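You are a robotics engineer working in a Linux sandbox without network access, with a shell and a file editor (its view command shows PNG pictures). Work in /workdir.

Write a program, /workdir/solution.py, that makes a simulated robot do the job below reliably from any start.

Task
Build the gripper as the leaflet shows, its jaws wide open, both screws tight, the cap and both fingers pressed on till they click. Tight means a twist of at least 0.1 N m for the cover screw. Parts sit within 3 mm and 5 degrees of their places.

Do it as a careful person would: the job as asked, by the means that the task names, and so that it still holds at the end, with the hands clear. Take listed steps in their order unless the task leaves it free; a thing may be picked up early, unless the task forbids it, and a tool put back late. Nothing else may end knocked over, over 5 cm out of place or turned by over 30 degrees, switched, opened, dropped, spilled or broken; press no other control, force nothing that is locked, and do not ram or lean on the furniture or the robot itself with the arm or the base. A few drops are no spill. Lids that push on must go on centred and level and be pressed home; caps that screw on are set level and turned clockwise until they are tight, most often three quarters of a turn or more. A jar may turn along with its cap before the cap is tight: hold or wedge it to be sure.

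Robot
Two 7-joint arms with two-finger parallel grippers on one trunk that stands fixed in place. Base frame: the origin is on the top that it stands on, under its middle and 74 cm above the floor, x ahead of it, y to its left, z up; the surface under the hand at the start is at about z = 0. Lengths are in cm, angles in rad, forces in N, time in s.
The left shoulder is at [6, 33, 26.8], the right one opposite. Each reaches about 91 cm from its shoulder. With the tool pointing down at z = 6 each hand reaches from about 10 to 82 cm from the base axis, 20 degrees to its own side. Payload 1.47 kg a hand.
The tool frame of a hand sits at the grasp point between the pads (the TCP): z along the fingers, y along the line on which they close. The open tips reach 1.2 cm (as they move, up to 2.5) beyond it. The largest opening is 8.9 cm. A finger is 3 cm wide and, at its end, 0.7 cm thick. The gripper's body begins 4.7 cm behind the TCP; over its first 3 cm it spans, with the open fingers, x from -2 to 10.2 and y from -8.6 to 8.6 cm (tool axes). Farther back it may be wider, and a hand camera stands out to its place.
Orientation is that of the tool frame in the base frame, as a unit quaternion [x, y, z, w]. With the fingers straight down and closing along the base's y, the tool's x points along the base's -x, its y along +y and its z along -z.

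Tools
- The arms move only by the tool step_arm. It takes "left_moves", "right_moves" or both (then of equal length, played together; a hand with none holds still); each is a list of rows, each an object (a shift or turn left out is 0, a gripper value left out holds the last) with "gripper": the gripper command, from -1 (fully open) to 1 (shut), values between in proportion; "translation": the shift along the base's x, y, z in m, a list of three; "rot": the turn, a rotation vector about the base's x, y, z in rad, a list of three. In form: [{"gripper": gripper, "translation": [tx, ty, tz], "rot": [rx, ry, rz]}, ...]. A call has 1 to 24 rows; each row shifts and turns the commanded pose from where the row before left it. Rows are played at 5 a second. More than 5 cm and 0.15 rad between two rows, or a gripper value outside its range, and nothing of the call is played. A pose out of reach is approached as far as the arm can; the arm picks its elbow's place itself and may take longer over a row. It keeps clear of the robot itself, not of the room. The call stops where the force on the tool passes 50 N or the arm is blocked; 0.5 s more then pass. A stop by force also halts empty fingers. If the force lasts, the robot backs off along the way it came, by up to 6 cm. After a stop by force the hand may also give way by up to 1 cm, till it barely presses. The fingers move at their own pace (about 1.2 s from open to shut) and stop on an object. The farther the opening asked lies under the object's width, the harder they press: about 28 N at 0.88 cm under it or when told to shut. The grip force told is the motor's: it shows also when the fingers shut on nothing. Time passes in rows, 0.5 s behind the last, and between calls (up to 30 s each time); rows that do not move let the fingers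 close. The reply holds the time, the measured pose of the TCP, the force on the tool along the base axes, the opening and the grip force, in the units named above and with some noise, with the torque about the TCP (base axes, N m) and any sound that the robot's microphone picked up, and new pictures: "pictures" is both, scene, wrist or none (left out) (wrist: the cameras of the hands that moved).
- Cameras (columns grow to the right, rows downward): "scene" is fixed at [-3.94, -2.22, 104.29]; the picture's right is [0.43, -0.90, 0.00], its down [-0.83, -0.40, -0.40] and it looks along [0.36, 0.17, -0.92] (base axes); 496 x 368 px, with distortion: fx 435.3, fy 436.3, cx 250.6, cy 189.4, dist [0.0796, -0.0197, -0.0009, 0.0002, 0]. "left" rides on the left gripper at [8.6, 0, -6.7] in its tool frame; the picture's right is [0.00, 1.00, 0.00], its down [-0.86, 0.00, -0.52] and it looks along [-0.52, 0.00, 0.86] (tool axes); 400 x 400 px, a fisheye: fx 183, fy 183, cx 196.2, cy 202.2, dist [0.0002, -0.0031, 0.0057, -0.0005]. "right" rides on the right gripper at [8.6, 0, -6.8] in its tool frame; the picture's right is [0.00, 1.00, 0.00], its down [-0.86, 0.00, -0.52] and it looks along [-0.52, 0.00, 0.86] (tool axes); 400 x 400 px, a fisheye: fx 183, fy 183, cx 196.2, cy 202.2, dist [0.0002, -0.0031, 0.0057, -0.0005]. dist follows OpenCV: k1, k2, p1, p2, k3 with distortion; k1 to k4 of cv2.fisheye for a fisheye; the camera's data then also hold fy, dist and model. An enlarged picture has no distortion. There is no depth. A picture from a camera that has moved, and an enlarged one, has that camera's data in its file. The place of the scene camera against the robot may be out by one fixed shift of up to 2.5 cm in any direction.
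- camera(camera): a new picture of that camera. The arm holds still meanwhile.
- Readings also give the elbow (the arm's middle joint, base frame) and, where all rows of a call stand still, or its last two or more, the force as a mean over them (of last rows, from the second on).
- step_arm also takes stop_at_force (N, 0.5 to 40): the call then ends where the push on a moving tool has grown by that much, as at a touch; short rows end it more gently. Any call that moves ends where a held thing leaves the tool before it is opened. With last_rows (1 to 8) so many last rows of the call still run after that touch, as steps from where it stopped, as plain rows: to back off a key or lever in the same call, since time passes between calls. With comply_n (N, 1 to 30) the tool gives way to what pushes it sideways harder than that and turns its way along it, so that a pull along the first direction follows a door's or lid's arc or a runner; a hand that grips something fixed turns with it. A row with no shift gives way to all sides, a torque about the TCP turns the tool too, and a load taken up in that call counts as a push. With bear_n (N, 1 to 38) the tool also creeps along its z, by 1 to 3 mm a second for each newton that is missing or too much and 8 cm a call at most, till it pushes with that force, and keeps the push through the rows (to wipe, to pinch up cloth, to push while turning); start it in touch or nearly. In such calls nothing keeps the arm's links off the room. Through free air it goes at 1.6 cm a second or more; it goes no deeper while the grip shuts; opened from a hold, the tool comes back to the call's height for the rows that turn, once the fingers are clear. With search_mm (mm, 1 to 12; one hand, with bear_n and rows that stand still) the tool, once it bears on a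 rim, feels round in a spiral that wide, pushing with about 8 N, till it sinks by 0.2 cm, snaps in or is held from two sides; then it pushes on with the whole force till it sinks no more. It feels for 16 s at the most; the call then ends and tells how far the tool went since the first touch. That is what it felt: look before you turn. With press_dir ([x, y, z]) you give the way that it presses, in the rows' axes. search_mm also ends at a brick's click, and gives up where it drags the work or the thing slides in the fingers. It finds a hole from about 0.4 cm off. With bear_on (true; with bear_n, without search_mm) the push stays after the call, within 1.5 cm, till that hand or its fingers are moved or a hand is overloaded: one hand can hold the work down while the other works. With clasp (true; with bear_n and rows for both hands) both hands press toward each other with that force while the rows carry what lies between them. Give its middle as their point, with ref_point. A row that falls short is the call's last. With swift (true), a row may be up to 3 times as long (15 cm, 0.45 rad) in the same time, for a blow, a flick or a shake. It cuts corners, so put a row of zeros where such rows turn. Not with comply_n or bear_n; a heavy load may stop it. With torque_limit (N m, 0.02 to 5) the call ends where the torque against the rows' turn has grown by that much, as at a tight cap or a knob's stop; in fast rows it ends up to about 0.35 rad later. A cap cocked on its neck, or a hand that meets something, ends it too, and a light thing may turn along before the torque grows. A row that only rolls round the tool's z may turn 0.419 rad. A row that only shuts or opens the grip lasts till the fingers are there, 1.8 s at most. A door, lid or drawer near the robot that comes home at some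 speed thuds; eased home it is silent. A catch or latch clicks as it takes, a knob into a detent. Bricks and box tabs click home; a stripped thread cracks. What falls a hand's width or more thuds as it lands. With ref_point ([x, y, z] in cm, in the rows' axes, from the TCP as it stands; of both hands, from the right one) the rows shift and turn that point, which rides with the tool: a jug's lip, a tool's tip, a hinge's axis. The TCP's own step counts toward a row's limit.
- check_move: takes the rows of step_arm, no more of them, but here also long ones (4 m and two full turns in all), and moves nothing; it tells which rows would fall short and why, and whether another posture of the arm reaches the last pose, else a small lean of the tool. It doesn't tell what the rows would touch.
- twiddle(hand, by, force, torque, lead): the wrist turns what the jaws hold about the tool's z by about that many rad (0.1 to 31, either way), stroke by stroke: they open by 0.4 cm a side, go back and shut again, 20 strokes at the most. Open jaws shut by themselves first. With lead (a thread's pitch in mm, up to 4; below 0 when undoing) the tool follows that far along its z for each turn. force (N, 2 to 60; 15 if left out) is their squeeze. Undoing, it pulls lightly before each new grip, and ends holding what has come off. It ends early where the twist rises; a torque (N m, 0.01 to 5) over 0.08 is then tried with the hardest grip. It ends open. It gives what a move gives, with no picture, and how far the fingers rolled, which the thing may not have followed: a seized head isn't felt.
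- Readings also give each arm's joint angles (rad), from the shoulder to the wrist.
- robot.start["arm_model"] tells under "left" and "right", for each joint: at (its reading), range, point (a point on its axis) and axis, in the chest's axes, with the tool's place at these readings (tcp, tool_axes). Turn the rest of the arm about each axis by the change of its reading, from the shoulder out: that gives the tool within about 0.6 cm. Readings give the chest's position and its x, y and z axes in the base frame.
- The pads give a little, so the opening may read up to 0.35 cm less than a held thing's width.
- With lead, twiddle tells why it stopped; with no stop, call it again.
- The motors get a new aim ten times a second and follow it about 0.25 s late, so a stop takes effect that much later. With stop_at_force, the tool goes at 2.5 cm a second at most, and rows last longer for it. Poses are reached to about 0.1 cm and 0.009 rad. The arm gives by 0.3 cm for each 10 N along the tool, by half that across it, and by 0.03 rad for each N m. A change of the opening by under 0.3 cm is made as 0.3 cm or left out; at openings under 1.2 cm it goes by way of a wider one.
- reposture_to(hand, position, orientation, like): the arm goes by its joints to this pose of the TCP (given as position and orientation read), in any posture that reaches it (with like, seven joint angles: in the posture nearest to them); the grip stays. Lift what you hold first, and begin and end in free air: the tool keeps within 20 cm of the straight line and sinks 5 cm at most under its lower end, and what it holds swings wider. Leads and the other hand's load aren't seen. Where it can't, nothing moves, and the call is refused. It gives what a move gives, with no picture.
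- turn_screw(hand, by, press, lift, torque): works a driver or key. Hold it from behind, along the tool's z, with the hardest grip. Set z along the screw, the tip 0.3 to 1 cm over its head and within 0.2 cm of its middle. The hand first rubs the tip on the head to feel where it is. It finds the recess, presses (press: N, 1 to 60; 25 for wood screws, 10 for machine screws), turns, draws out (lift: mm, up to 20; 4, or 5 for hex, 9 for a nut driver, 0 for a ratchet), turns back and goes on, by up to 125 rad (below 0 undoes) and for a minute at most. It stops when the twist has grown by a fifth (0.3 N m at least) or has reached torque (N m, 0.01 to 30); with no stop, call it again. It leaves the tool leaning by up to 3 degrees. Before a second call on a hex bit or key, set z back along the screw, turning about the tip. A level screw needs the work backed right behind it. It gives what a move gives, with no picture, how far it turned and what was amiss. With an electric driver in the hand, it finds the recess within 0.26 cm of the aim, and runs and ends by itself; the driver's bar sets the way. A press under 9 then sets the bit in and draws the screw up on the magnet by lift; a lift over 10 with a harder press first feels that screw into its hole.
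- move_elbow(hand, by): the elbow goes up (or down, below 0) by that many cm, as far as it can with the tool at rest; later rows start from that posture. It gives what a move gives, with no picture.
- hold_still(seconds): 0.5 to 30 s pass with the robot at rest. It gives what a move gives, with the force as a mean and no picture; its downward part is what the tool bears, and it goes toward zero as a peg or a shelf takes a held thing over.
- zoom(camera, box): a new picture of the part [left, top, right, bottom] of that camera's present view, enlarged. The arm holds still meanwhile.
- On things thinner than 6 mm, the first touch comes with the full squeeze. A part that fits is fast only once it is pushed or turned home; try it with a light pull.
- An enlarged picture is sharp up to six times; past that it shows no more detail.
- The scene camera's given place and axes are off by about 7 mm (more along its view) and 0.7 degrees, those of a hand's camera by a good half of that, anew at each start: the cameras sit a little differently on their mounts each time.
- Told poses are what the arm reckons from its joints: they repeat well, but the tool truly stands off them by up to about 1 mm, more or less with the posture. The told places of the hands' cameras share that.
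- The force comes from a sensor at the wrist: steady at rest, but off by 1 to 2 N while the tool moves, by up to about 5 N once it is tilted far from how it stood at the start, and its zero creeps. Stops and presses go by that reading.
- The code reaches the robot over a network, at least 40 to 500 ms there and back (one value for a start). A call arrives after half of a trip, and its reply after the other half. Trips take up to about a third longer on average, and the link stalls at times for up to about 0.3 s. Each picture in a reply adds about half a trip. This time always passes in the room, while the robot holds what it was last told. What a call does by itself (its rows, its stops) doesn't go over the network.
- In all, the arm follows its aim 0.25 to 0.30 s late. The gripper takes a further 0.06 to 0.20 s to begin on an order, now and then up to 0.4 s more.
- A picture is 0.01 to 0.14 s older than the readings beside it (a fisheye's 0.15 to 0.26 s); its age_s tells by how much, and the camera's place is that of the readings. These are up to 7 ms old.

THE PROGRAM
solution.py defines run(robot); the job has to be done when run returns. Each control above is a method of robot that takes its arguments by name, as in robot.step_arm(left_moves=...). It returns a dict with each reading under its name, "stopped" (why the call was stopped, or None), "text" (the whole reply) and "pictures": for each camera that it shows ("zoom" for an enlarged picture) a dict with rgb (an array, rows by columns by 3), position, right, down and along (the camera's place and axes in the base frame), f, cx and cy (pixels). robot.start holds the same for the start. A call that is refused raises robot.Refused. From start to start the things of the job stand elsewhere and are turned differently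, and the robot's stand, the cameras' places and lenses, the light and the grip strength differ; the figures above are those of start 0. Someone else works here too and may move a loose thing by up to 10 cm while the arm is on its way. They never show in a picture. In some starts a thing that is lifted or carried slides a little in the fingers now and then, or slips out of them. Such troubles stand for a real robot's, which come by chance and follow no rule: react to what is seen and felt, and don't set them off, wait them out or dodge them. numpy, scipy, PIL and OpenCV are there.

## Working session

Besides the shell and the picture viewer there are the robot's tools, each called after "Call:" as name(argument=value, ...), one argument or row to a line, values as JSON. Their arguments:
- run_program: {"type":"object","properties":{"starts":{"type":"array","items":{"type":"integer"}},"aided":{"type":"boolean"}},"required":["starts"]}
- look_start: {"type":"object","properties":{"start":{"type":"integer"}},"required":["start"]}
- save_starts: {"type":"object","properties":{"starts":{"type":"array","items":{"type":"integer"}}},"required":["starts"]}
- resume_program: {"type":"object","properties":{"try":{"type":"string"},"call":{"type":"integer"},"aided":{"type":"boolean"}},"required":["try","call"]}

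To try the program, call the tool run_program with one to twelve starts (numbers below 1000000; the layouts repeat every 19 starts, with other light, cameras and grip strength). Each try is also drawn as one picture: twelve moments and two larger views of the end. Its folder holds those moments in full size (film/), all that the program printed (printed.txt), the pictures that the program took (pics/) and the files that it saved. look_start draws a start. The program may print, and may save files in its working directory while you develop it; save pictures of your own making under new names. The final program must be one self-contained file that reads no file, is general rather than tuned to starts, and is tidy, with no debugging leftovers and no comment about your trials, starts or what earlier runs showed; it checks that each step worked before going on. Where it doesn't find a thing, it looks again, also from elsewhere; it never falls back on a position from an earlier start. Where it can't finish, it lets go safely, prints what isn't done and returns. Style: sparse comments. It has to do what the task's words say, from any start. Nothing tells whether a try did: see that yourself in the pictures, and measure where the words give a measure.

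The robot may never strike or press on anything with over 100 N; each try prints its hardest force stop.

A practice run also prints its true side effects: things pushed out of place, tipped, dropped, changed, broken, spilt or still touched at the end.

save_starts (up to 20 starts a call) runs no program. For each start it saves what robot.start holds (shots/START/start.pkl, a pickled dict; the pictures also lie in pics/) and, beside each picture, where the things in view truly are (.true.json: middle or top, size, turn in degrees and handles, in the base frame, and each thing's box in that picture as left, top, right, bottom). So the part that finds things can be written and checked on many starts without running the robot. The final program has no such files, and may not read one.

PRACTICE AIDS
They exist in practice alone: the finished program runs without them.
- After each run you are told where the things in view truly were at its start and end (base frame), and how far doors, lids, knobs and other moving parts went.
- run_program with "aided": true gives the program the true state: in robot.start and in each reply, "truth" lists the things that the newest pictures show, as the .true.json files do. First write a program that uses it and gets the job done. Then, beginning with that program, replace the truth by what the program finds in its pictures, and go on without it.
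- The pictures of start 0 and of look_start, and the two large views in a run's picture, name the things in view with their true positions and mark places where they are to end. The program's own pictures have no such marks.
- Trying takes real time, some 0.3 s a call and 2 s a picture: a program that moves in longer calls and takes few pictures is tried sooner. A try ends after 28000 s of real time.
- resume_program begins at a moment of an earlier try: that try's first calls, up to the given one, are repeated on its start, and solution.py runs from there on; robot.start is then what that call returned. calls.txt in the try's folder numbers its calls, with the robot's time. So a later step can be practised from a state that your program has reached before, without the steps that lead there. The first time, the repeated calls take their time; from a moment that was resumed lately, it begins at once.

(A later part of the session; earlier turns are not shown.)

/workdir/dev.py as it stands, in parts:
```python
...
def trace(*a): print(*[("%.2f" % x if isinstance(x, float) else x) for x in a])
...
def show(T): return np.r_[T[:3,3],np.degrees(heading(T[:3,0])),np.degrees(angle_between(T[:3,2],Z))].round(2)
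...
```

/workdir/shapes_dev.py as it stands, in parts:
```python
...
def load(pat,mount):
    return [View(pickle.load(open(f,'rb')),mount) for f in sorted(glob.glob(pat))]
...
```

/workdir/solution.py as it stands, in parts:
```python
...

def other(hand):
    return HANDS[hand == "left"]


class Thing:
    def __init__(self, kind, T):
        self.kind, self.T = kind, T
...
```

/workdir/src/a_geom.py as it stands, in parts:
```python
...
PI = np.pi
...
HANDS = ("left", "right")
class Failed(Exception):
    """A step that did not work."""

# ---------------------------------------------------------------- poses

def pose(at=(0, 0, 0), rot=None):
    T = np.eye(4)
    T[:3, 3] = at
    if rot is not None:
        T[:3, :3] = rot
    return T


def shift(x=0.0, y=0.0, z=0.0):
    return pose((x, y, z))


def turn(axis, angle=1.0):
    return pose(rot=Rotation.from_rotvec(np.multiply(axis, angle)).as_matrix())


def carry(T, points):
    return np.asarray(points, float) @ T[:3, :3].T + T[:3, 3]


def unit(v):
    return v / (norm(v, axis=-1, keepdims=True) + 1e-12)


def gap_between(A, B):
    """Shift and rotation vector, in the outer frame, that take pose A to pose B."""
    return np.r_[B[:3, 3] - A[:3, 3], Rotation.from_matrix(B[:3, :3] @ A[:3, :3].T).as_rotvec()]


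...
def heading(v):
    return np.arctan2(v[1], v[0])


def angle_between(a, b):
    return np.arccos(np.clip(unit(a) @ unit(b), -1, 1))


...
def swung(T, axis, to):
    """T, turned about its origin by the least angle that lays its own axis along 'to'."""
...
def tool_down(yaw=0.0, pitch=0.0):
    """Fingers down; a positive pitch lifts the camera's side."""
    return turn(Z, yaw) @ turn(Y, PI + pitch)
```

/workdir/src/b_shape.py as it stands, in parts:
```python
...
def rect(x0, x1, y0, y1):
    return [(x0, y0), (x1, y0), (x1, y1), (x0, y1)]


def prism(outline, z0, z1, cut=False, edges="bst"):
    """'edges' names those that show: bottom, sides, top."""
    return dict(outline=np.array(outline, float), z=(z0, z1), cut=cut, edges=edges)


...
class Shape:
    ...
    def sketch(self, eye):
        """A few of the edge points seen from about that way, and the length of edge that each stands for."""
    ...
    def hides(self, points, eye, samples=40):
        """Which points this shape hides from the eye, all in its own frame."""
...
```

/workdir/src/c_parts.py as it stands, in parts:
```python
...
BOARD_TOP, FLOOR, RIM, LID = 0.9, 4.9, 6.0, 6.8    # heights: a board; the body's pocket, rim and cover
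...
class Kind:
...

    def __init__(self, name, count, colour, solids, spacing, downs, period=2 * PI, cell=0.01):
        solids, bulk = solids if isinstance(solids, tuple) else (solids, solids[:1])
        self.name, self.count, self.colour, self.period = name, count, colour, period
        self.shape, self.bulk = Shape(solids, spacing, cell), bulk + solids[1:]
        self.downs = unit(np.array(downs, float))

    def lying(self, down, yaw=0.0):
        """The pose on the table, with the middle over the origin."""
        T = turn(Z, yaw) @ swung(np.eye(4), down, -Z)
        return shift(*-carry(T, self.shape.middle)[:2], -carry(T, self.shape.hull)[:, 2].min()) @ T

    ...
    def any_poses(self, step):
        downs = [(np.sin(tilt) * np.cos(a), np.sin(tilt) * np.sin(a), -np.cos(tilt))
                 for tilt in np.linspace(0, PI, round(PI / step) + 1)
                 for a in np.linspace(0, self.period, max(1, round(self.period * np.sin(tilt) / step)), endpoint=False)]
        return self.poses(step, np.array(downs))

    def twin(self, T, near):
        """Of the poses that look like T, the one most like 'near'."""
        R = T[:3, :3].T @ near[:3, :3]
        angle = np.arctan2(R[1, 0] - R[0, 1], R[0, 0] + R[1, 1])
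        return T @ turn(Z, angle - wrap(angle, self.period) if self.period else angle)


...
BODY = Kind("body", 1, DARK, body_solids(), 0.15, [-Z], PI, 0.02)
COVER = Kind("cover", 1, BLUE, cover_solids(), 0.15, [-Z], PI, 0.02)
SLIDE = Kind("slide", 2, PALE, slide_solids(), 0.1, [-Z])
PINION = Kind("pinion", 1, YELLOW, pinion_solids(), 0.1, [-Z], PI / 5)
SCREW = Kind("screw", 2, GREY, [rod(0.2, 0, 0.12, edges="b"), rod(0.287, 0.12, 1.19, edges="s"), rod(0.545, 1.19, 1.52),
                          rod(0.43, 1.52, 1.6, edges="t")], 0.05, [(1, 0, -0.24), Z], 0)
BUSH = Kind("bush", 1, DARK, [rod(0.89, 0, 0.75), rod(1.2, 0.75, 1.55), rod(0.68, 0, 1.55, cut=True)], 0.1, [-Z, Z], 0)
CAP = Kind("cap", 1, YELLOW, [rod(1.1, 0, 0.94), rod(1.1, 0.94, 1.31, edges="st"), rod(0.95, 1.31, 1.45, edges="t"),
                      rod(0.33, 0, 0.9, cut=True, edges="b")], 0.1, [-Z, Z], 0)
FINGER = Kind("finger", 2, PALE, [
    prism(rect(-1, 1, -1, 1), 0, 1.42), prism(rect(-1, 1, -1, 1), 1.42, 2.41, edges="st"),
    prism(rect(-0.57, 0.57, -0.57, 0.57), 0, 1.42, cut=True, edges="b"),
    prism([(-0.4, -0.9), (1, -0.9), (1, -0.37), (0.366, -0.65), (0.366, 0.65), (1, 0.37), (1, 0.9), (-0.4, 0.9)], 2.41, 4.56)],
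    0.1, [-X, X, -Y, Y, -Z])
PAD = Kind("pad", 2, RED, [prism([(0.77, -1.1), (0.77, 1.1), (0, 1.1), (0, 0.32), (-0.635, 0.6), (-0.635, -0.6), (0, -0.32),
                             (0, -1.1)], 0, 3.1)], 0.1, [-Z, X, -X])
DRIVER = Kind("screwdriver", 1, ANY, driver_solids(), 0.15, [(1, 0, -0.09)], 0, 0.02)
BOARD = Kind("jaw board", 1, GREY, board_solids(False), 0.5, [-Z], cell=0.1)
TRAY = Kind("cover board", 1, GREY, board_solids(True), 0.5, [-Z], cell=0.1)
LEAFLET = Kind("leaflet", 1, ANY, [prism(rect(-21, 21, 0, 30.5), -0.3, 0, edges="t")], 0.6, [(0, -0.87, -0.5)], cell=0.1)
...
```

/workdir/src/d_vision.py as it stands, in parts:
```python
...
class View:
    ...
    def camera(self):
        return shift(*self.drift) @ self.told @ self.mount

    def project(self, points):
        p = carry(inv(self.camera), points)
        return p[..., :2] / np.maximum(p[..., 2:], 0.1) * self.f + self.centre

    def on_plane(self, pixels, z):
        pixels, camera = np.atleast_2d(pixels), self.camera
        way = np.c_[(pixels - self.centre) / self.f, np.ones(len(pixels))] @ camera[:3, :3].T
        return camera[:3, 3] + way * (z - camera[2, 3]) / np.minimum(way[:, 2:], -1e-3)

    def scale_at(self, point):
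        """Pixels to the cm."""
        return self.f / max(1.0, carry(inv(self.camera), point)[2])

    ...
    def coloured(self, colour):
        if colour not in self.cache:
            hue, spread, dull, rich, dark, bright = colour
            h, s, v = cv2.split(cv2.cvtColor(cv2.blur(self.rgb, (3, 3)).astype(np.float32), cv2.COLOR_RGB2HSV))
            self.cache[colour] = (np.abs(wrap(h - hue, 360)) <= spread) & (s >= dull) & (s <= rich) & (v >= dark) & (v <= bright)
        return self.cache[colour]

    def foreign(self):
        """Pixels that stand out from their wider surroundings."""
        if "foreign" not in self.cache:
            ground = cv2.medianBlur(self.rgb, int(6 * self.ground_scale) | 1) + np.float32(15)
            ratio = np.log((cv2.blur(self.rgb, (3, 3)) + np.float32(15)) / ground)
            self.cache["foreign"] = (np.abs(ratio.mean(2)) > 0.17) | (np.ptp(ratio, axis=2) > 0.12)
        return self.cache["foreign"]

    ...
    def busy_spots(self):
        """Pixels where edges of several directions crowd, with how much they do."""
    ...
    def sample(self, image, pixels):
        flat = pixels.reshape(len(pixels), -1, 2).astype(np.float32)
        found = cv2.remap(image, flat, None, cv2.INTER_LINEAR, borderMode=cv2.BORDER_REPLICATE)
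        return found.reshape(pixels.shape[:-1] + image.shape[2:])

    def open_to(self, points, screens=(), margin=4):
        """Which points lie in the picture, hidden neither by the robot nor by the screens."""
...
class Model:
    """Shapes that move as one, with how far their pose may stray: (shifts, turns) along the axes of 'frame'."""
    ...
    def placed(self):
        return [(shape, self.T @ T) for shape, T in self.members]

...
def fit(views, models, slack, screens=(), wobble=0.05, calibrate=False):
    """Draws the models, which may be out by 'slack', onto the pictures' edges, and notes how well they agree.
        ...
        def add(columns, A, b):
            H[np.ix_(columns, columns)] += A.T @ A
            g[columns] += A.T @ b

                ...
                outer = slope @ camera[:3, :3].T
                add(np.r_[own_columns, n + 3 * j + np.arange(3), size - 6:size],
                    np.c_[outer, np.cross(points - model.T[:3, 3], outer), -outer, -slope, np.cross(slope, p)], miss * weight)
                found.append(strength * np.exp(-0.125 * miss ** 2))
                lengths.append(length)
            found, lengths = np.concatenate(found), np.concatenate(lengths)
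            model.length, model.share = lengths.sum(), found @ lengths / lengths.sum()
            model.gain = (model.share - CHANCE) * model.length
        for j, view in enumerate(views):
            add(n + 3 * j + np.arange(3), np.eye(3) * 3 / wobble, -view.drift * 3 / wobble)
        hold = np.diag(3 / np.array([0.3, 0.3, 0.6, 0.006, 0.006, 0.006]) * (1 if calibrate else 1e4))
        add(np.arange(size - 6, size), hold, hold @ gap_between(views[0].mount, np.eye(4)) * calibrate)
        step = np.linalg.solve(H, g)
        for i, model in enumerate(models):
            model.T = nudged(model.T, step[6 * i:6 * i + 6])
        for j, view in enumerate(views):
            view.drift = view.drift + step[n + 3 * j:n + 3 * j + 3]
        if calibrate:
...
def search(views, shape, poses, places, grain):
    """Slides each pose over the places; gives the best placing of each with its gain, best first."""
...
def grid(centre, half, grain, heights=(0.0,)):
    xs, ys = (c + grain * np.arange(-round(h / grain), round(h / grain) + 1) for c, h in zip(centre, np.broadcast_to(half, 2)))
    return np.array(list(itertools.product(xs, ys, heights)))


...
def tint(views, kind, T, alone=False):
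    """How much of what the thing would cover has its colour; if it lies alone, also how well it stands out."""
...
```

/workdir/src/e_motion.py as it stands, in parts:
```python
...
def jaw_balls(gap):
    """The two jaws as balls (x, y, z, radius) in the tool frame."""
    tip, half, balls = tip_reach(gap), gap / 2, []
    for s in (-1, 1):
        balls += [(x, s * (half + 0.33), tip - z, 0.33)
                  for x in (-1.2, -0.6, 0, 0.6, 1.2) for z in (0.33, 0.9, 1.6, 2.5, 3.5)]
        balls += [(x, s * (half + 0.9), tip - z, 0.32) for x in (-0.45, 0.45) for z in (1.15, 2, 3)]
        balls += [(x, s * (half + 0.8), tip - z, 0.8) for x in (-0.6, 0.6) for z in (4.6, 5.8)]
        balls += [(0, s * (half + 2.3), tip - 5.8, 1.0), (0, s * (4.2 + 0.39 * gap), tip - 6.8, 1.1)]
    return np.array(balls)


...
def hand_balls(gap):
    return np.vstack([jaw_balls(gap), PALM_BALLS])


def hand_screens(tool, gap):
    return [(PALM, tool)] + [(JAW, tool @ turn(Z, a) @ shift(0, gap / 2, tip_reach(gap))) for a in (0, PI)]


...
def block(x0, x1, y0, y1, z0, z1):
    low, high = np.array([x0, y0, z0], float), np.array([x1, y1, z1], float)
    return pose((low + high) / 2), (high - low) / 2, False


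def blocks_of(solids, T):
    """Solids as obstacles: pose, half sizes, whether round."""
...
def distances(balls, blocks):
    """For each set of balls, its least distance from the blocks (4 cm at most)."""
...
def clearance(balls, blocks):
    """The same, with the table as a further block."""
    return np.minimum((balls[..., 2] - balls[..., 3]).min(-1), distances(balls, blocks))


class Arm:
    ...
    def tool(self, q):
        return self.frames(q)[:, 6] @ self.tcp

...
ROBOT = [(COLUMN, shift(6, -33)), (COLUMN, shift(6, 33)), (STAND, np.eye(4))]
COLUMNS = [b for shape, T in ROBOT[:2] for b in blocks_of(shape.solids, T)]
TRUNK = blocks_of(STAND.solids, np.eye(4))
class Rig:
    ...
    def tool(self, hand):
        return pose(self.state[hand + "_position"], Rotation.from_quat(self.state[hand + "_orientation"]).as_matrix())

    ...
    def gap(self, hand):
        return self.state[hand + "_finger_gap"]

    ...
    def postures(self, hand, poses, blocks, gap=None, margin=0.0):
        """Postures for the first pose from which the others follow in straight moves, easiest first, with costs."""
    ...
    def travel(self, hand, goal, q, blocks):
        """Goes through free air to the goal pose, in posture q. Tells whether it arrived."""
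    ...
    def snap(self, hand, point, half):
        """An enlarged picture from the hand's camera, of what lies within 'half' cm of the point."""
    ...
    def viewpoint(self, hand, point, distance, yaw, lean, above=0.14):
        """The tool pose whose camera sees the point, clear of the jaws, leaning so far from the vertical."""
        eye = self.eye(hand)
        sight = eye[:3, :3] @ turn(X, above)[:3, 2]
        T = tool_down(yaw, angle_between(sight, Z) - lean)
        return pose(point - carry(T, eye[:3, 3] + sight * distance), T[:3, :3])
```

View /workdir/v/a.png

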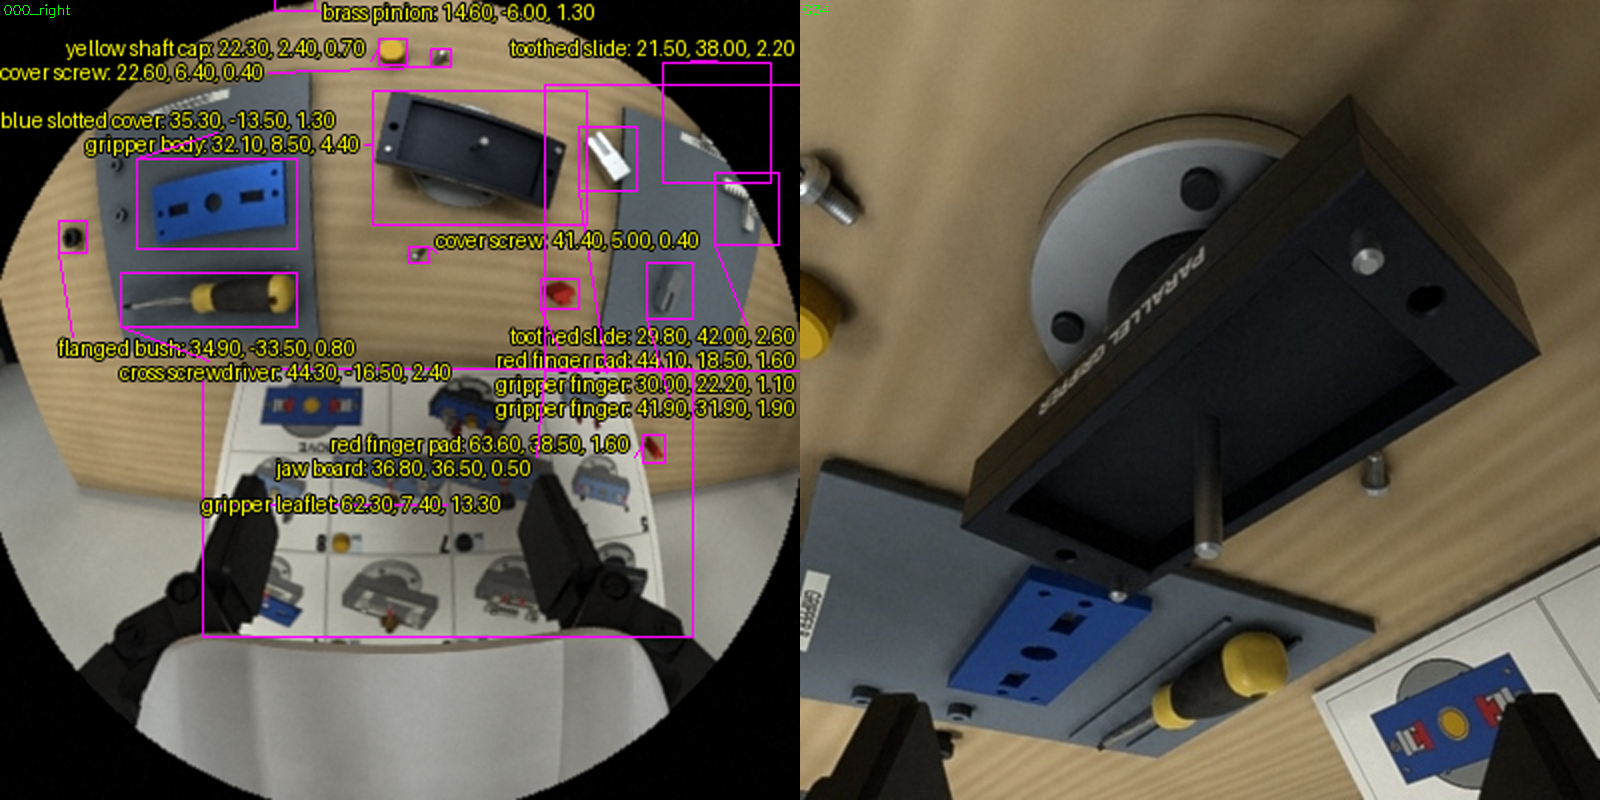

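```bash
cd /workdir && cp -r src src_bak1 && python3 - <<'E'
p='src/c_parts.py'; s=open(p).read()
s=s.replace('''    def twin(self, T, near):''','''    def twins(self, T):
        """The poses that look like T; a round thing's first has its y level."""
        if self.period:
            return [T @ turn(Z, a) @ flip for a in np.arange(0, 2 * PI - 0.01, self.period) for flip in self.flips]
        return [T @ turn(Z, heading(T[2]) + a) for a in np.arange(12) * PI / 12]

    def twin(self, T, near):''')
s=s.replace('''        R = T[:3, :3].T @ near[:3, :3]
''','''        T = max((T @ flip for flip in self.flips), key=lambda U: U[:3, 2] @ near[:3, 2])
        R = T[:3, :3].T @ near[:3, :3]
''')
s=s.replace('''    def __init__(self, name, count, colour, solids, spacing, downs, period=2 * PI, cell=0.01):''','''    def __init__(self, name, count, colour, solids, spacing, downs, period=2 * PI, cell=0.01, flips=()):''')
s=s.replace('''        self.downs = unit(np.array(downs, float))
''','''        self.downs, self.flips = unit(np.array(downs, float)), [np.eye(4), *flips]
''')
s=s.replace('''0, 3.1)], 0.1, [-Z, X, -X])''','''0, 3.1)], 0.1, [-Z, X, -X], flips=[shift(z=3.1) @ turn(X, PI)])''')
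open(p,'w').write(s)

p='src/d_vision.py'; s=open(p).read()
s=s.replace('''        for j, view in enumerate(views):
            add(n + 3 * j + np.arange(3), np.eye(3) * 3 / wobble, -view.drift * 3 / wobble)''','''        for j, (view, off) in enumerate(zip(views, np.broadcast_to(wobble, len(views)))):
            add(n + 3 * j + np.arange(3), np.eye(3) * 3 / off, -view.drift * 3 / off)''')
open(p,'w').write(s)

p='src/e_motion.py'; s=open(p).read()
s=s.replace('''        balls += [(x, s * (half + 0.9), tip - z, 0.32)''','''        balls += [(x, s * (half + y), tip - 0.1, 0.1) for x in (-1.42, 1.42) for y in (0.1, 0.55)]
        balls += [(x, s * (half + 0.9), tip - z, 0.32)''')
open(p,'w').write(s)
E
cat > src/f_scene.py <<'E'

# ---------------------------------------------------------------- what lies where

FREE = (1.0, 1.0, 1.0, 0.5, 0.5, 0.5)
LYING = (1.0, 1.0, 0.2, 0.1, 0.1, 0.5)
FLAT = (1.0, 1.0, 0.1, 0.004, 0.004, 0.3)
SMALL = (SLIDE, PINION, SCREW, BUSH, CAP, FINGER, PAD)


class Thing:
    """A thing at pose T; once it is built in, 'seat' is its pose on the body."""

    def __init__(self, kind, T, sure=1.0):
        self.kind, self.T, self.sure = kind, T, sure
        self.seat = self.seen_by = None

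    @property
    def middle(self):
        return carry(self.T, self.kind.shape.middle)


class Scene:
    """The things found so far, and the looking for them."""

    def __init__(self, rig):
        self.rig, self.things, self.hints, self.duds = rig, [], [], []

    def one(self, kind):
        return next((t for t in self.things if t.kind is kind), None)

    def built(self):
        return [t for t in self.things if t.seat is not None]

    def assembly(self, leeway=FLAT):
        return Model([(t.kind.shape, t.seat) for t in self.built()], self.one(BODY).T, leeway)

    def move_body(self, T):
        for thing in self.built():
            thing.T = T @ thing.seat

    def blocks(self, without=()):
        leaflet = self.one(LEAFLET)
        if leaflet is None:
            return [block(0, 60, -100, 100, 0, 12), block(42, 60, -100, 100, 0, 27), block(56, 90, -100, 100, 0, 100)]
        foot, ys = leaflet.T[:3, 3], [t.middle[1] for t in self.things]
        upright = pose(foot, turn(Z, heading(leaflet.T[:3, 0]))[:3, :3])
        found = blocks_of([prism(rect(-21, 21, 13, 19.5), 0, 24), prism(rect(-21, 21, 6.5, 13), 0, 11)], upright)
        found += [block(foot[0] + 20, 150, -150, 150, 0, 100), block(20, 90, max(max(ys) + 20, foot[1] + 58), 150, 0, 27)]
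        return found + [b for t in self.things if t not in without for b in blocks_of(t.kind.bulk, t.T)]

    def screens(self, without=()):
        return [(t.kind.shape, t.T) for t in self.things if t not in without and t.kind not in (BOARD, TRAY)]

    def floor_at(self, point, margin=0.0):
        """The height of what a thing would lie on there."""
        for board in self.things:
            if board.kind in (BOARD, TRAY) and (np.abs(carry(inv(board.T), point)[:2]) < board.kind.shape.high[:2] + margin).all():
                return BOARD_TOP
        return 0.0

    def floors(self, point, margin):
        return sorted({self.floor_at(point, -margin), self.floor_at(point, margin)})

    # ---- getting pictures

    def go_first(self, hand, poses, blocks, gap=None):
        """Travels to the easiest of the first few poses that the arm can take."""
        ranked = []
        for rank, T in poses:
            ranked += [(rank + cost, T, q) for cost, q in self.rig.postures(hand, [T], blocks, gap, 0.7)[:2]]
            if len(ranked) >= 7:
                break
        return any(self.rig.travel(hand, T, q, blocks) for _, T, q in sorted(ranked, key=lambda r: r[0])[:5])

    def park(self, hand):
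        side, foot = (1 if hand == "left" else -1), self.rig.arms[hand].foot
        poses = [(0.2 * k, pose(foot) @ turn(Z, side * swing) @ shift(32, 0, 42) @ tool_down(PI + twist))
                 for k, swing in enumerate((0.9, 0.6, 1.2)) for twist in (0, -1.5, 1.5)]
        return any(norm((self.rig.tool(hand) - T)[:3, 3]) < 2 for _, T in poses) or self.go_first(hand, poses, self.blocks())

    def take_view(self, hand, point, spread, distance, leans, earlier=(), target=(), avoid=()):
        """Brings the camera to where it sees the point, from a side that the earlier views don't show."""
        rig, blocks = self.rig, self.blocks() + list(avoid)
        choices = [(0.3 * i + 0.5 * j, rig.viewpoint(hand, point, distance * far, yaw, lean))
                   for i, lean in enumerate(leans) for j, far in enumerate((1, 1.3, 1.7, 2.2)) for yaw in np.arange(18) * PI / 9]
        tools = np.array([T for _, T in choices])
        free = clearance(placed(tools, hand_balls(rig.gap(hand))), blocks + COLUMNS + TRUNK) > 1.5
        free &= rig.arms[hand].stretch(tools) < 4
        eyes = (tools @ rig.eye(hand))[:, :3, 3]
        for shape, T in ROBOT + self.screens(target) + hand_screens(rig.tool(other(hand)), rig.gap(other(hand))):
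            back = inv(T)
            for off in np.array([X, -X, Y, -Y]) * spread:
                free &= ~shape.hides(np.tile(carry(back, point + off), (len(eyes), 1)), carry(back, eyes))
        poses = []
        for (rank, T), eye in zip(itertools.compress(choices, free), eyes[free]):
            apart = min([angle_between(eye - point, v.camera[:3, 3] - point) for v in earlier] + [1.2])
            poses.append((rank + 2.5 * (1.2 - apart) ** 2 + 0.25 * norm(gap_between(rig.tool(hand), T)[3:]), T))
        return self.go_first(hand, sorted(poses, key=lambda p: p[0]), blocks)

    def look(self, hand, point, half, stands, target=()):
        """Pictures of the point from several sides; a stand is a distance and the leans to try."""
        views = []
        for distance, *leans in stands:
            if self.take_view(hand, point, min(1.0, half / 3), distance, leans, views, target):
                views.append(self.rig.snap(hand, point, half))
        return views

    def sweep(self, hand, x, y):
        """Three pictures of a strip of the table, from high above it."""
        rig = self.rig
        poses = [(0, rig.viewpoint(hand, np.array([x, y, 0]), 43, yaw, 0, 0.33)) for yaw in (-PI / 2, PI / 2)]
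        if not self.go_first(hand, poses, self.blocks()):
            return []
        return [rig.snap(hand, np.array([at, y, 0]), 15.5) for at in (x - 23, x, x + 22)]

    def overview(self, hand, y):
        """A wide picture toward the back of the table."""
        point = np.array([56, y, 11])
        poses = [(0, self.rig.viewpoint(hand, point, 48, yaw, lean)) for yaw, lean in ((0, 0.75), (0.3, 0.7), (-0.3, 0.7), (0, 0.6))]
        return [self.rig.snap(hand, point, 33)] if self.go_first(hand, poses, self.blocks()) else []

    # ---- finding things in pictures

    def best_fit(self, views, kind, poses, places, grain, leeway, screens=(), tries=3, wobble=0.1, alone=False):
        models = [Model(kind.shape, T, leeway) for _, T in search(views, kind.shape, poses, places, grain)[:tries]]
        return max((self.rated(views, kind, m, 1.5 * grain, screens, wobble, alone) for m in models), key=lambda m: m.worth)

    def rated(self, views, kind, model, slack, screens=(), wobble=0.1, alone=False):
        fit(views, [model], slack, screens, wobble)
        model.tint = tint(views, kind, model.T, alone)
        model.worth = model.gain * min(1, model.tint / 0.5) - 1e3 * (model.tint < 0.15)
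        return model

    def find_big(self, views, kind, places, grain, yaws):
        """Adds the thing, if it is still missing and the pictures show it at one of the places."""
        if self.one(kind):
            return
        height, likely = kind.lying(kind.downs[0]) @ np.r_[kind.shape.middle[:2], 0.7 * kind.shape.high[2], 1], False
        for view in views:
            mask = cv2.blur(np.float32(view.coloured(kind.colour) & ~view.blank), (int(9 * kind.shape.radius),) * 2)
            points = places + height[:3]
            likely |= view.open_to(points, margin=0) & (view.sample(mask, view.project(points)[None])[0] > 0.3)
        if np.any(likely):
            model = self.best_fit(views, kind, [kind.lying(kind.downs[0], a) for a in yaws], places[likely], grain, FLAT, wobble=0.3)
            trace("big", kind.name, show(model.T), model.share, model.gain, model.tint)
            if model.share > 0.5 and model.tint > 0.4:
                self.things.append(Thing(kind, model.T))

    def blot(self, views, things):
        for view in views:
            for shape, T in ROBOT:
                view.blot(shape.solids[:2], T)
            for thing in things:
                view.blot(thing.kind.bulk[1:4] if thing.kind in (BOARD, TRAY) else thing.kind.bulk, thing.T)

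    def candidates(self, views, kinds):
        """What may be things of these kinds in the pictures, the likeliest first, none overlapping another.

        Spots that fit none of them are kept as hints."""
        spots, found, done, kept, foot = [], [], [], [], self.one(LEAFLET).T[:3, 3]
        corners = [p for t in self.things if t.kind in (BOARD, TRAY) for p in carry(t.T, t.kind.shape.hull) if p[2] < 1]
        for view in views:
            pixels, busy = view.busy_spots()
            points = view.on_plane(pixels, 1.2)
            within = (points[:, 0] > -6) & (points[:, 0] < foot[0] + 21) & (np.abs(points[:, 1] - foot[1]) < 60)
            spots += zip(busy[within], points[within])

        def overlap(points, thing):
            return (distances(np.c_[points, np.zeros(len(points))][:, None], blocks_of(thing.kind.bulk, thing.T)) < 0.5).mean()

        def doubt(point):
            return 0.5 ** sum(any(norm((point - p)[:2]) < 1.2 for p in group) for group in (corners, self.duds))

        for busy, point in sorted(spots, key=lambda s: -s[0]):
            if any(norm(point - p) < 0.9 for _, p in done) or any(t.sure > 0.55 and overlap(point[None], t) for _, t in found):
                continue
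            done.append((busy * doubt(point), point))
            near = sorted((v for v in views if v.open_to(point + 0.7 * np.array([X, -X, Y, -Y]), margin=10).mean() > 0.4),
                          key=lambda v: np.abs(v.project(point) - v.half).max())[:2]
            for kind in kinds if near else ():
                (u, v), r = near[0].project(point).astype(int), int(near[0].scale_at(point))
                if (near[0].coloured(kind.colour) & near[0].foreign())[max(0, v - r):v + r, max(0, u - r):u + r].mean() > 0.05:
                    grain, half = np.clip(kind.shape.radius / 12, 0.1, 0.35), 0.85 * kind.shape.radius
                    model = self.best_fit(near, kind, kind.poses(min(0.3, 2 * grain / kind.shape.radius)),
                                          grid(point, half, grain, self.floors(point, half + 1)), grain, LYING, tries=2, alone=True)
                    if model.share > 0.42 and model.tint > 0.2:
                        sure = model.share * min(1, model.tint / 0.6) * doubt(carry(model.T, kind.shape.middle))
                        found.append((sure * model.worth / len(near), Thing(kind, model.T, sure)))
        for _, thing in sorted(found, key=lambda f: -f[0]):
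            if all(overlap(carry(thing.T, thing.kind.shape.points[::5]), t) < 0.4 for t in kept):
                kept.append(thing)
        self.hints = [p for _, p in sorted(done, key=lambda d: -d[0]) if not any(overlap(p[None], t) for t in kept if t.sure > 0.45)]
        return sorted(kept, key=lambda t: -t.sure)

    def add_small(self, views):
        """Adds what the pictures show of the small parts that are missing."""
        missing = {kind: kind.count - sum(t.kind is kind for t in self.things) for kind in SMALL}
        self.blot(views, self.things)
        for thing in self.candidates(views, [kind for kind in SMALL if missing[kind] > 0]):
            trace("candidate", thing.kind.name, thing.middle, thing.sure)
            if missing[thing.kind] > 0 and thing.sure > 0.45:
                missing[thing.kind] -= 1
                self.things.append(thing)

    def calibrate(self, hand):
        """Corrects the camera's mount from pictures of the body."""
        body = self.one(BODY)
        views = self.look(hand, body.middle + 1.5 * Z, 8, [(24, 0.15, 0.55), (17, 0.85, 0.55), (17, 0.85, 0.55), (20, 0.7, 0.55),
                                                           (17, 0.3, 0.55), (24, 0.85, 0.55)], [body])
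        for first in (1.3, 0.9, 1.8) if len(views) > 2 else ():
            model, self.rig.mount[hand][:] = Model(BODY.shape, body.T, FLAT), np.eye(4)
            for slack, wobble in ((first, 0.3), (0.7, 0.2), (0.3, 0.1), (0.1, 0.05)):
                fit(views, [model], slack, wobble=wobble, calibrate=True)
            trace("calibrate", hand, len(views), gap_between(np.eye(4), self.rig.mount[hand]) * (1, 1, 1, 57, 57, 57), show(model.T), model.share)
            if model.share > 0.68:
                body.T = model.T
                return True
        self.rig.mount[hand][:] = np.eye(4)
        return False

    def scan(self, x, ys):
        """Pictures of the whole table from both hands: wide ones, and strips."""
        wide, views = [], []
        for hand, side in (("right", -1), ("left", 1)):
            self.park(other(hand))
            wide += [] if self.one(LEAFLET) else self.overview(hand, side * (ys[0] + 5))
            views += [view for y in ys for view in self.sweep(hand, x, side * y)]
        self.park("left")
        return wide, views

    def survey(self):
        """Finds the things of the job and calibrates both cameras."""
        across, around, calibrated = np.arange(-6, 7) * 0.07 - PI / 2, np.arange(32) * PI / 32, set()
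        for x, ys in SCANS:
            wide, views = self.scan(x, ys)
            self.find_big(wide, LEAFLET, grid((58, 0), (16, 45), 1.2), 1.2, across)
            self.blot(views, self.things)
            self.find_big(views, BODY, grid((32, 0), (20, 45), 0.5), 0.5, around)
            if not self.one(LEAFLET) or not self.one(BODY):
                continue
            for hand in HANDS:
                if hand not in calibrated and self.calibrate(hand):
                    calibrated.add(hand)
                self.park(hand)
            if len(calibrated) < 2:
                self.things.remove(self.one(BODY))
                continue
            self.one(BODY).seat, places = np.eye(4), grid((35, 0), (20, 60), 1)
            self.find_big(views, TRAY, places, 1, across)
            if self.one(TRAY):
                self.find_big(views, BOARD, places[norm(places - self.one(TRAY).middle, axis=1) > 20], 1, across)
                self.find_big(views, DRIVER, grid(self.one(TRAY).middle, 11, 0.5, [BOARD_TOP]), 0.5, np.arange(96) * PI / 48)
            self.find_big(views, COVER, grid((35, 0), (25, 60), 0.5, [BOARD_TOP]), 0.5, around)
            if all(self.one(kind) for kind in (BOARD, TRAY, DRIVER, COVER)):
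                return self.add_small(views)
        raise Failed("the things of the job were not all found")

    # ---- close looks

    def identify(self, views, thing):
        """The pose that fits the close pictures best, as a rated model."""
        kind, point, screens = thing.kind, thing.middle, self.screens([thing])
        grain = np.clip(kind.shape.radius / 14, 0.08, 0.3)
        floors, step = self.floors(point, kind.shape.radius), min(0.25, 2 * grain / kind.shape.radius)
        models = [self.rated(views, kind, Model(kind.shape, thing.T, FREE), 0.4, screens, 0.05)]
        for down in kind.downs:
            models.append(self.best_fit(views, kind, kind.poses(step, [down]), grid(point, 1.0, grain, floors), grain, FREE, screens, 2, 0.05))
        best = max(models, key=lambda m: m.worth)
        if best.share < 0.72 or not self.at_rest(kind, best.T)[0]:
            places = grid(point, 1.0, 1.5 * grain, floors)
            models.append(self.best_fit(views, kind, kind.any_poses(0.35), places, 1.5 * grain, FREE, screens, 8, 0.05))
        trace("identify", kind.name, *["%.2f/%.1f" % (m.share, m.worth) for m in models])
        return self.rated(views, kind, Model(kind.shape, max(models, key=lambda m: m.worth).T, FREE), 0.1, screens, 0.05)

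    def at_rest(self, kind, T):
        """Whether T is close to one of the ways the thing lies on the flat, and that pose."""
        for down in kind.downs:
            U = kind.twin(kind.lying(down), pose(rot=T[:3, :3])) if kind.period and abs(down[2]) > 0.999 else None
            for V in kind.twins(T)[:1] + kind.twins(T @ turn(Z, PI))[:1] if not kind.period else kind.twins(T):
                for W in (V, V @ turn(Z, PI))[:1 if kind.period else 2]:
                    if angle_between(W[:3, :3] @ down, -Z) < 0.08:
                        flat = swung(W @ pose(kind.shape.middle), down, -Z) @ pose(-kind.shape.middle)
                        return True, flat
        return False, T

    def inspect(self, hand, thing):
        """Measures a loose thing from close by; tells whether it is there."""
        half = thing.kind.shape.radius + 2
        stands = [(13 + half, 0.3, 0.1, 0.6), (13 + half, 0.75, 0.5, 0.2), (13 + half, 0.75, 0.5, 0.2)]
        self.park(other(hand))
        views = self.look(hand, thing.middle, half, stands, [thing])
        if len(views) < 2:
            return False
        model = self.identify(views, thing)
        lies, T = self.at_rest(thing.kind, model.T)
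        free = show(model.T)
        if lies:
            model = self.rated(views, thing.kind, Model(thing.kind.shape, T, FLAT), 0.1, self.screens([thing]), 0.05)
        trace("inspect", hand, thing.kind.name, len(views), free, lies, show(model.T), "low %.2f" % carry(model.T, thing.kind.shape.hull)[:, 2].min(), model.share, model.tint)
        sketch(views, [model], "inspect")
        if model.share < 0.55 or model.tint < 0.3:
            return False
        thing.T, thing.seen_by = model.T, hand
        return True
E
python3 - <<'E'
p='/workdir/src/f_scene.py'; s=open(p).read()
old=s[s.index("    def at_rest"):s.index("    def inspect")]
s=s.replace(old,"")
s=s.replace("not self.at_rest(kind, best.T)[0]","kind.settled(best.T) is None")
s=s.replace('''        lies, T = self.at_rest(thing.kind, model.T)
        free = show(model.T)
        if lies:''','''        T = thing.kind.settled(model.T)
        free = show(model.T)
        if T is not None:''').replace("free, lies,","free, T is not None,")
s=s.replace('''SMALL = (''','''SCANS = ((36, (9, 27, 45, 61)), (30, (0, 18, 36, 54)), (41, (5, 22, 40, 57)))
SMALL = (''')
open(p,'w').write(s)
p='/workdir/src/c_parts.py'; s=open(p).read()
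s=s.replace('''    def twins(self, T):''','''    def settled(self, T):
        """T made exact, if it is close to a way in which the thing lies on the flat; else None."""
        for down, U in itertools.product(self.downs, self.twins(T)):
            if angle_between(U[:3, :3] @ down, -Z) < 0.08:
                return swung(U @ pose(self.shape.middle), down, -Z) @ pose(-self.shape.middle)
        return None

    def twins(self, T):''')
s=s.replace('''"""The poses that look like T; a round thing's first has its y level."""''','''"""The poses that look like T; for a round thing half a turn of them, the first with its x downward."""''')
s=s.replace("heading(T[2]) + a","heading(-T[2]) + a")
open(p,'w').write(s)
p='/workdir/src/a_geom.py'; s=open(p).read()
s=s.replace('''# ---------------------------------------------------------------- poses
''','''def other(hand):
    return HANDS[hand == "left"]


# ---------------------------------------------------------------- poses
''')
open(p,'w').write(s)
E
python3 - <<'E'
import pickle,numpy as np
np.set_printoptions(precision=2,suppress=True)
s=pickle.load(open('/workdir/shots/0/start.pkl','rb'))
m=s['arm_model']['right']
for k in m: print(k,np.array(m[k]))
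print(s['text'])
E
```

```text
at [ 0.59  0.21  0.15  1.68 -0.03  1.26 -2.39]
range [[-3.05  3.05]
 [-2.02  2.06]
 [-3.05  3.05]
 [-0.05  3.16]
 [-3.05  3.05]
 [-1.66  3.11]
 [-3.05  3.05]]
point [[  6.   -33.     0.  ]
 [  6.   -33.     0.  ]
 [ 11.08 -29.57  28.65]
 [ 14.86 -26.08  27.57]
 [ 40.63  -2.45  24.35]
 [ 40.63  -2.45  24.35]
 [ 46.19   2.73  14.64]]
axis [[ 0.    0.    1.  ]
 [-0.56  0.83  0.  ]
 [ 0.17  0.12  0.98]
 [-0.67  0.74  0.03]
 [ 0.7   0.65 -0.31]
 [-0.68  0.73 -0.  ]
 [ 0.   -0.   -1.  ]]
slides [False False False False False False False]
tcp [46.19  2.72 -0.34]
tool_axes [[-1. -0.  0.]
 [-0.  1. -0.]
 [ 0. -0. -1.]]
time: 0.0
left_position: [44.67, 40.77, 31.54]
left_orientation: [0.0, 1.0, -0.001, 0.0]
left_wrist_force: [0.0, 0.0, 0.0]
left_torque: [0.0, 0.0, 0.0]
left_finger_gap: 8.87
left_finger_force: 0.0
left_joint angles: [-1.138, -0.429, 0.77, 2.075, 0.3, 1.393, 2.67]
left_elbow: [5.6, 23.49, 55.0]
right_position: [46.19, 2.72, 26.45]
right_orientation: [0.0, 1.0, 0.0, 0.0]
right_wrist_force: [0.0, 0.0, 0.0]
right_torque: [0.0, 0.0, 0.0]
right_finger_gap: 8.87
right_finger_force: 0.1
right_joint angles: [0.593, 0.211, 0.148, 1.677, -0.033, 1.257, -2.393]
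right_elbow: [14.9, -26.11, 54.4]
chest position: [-0.01, 0.0, 26.79]
chest axes: [[1.0, 0.0, 0.0], [0.0, 1.0, 0.0], [0.0, 0.0, 1.0]]
```

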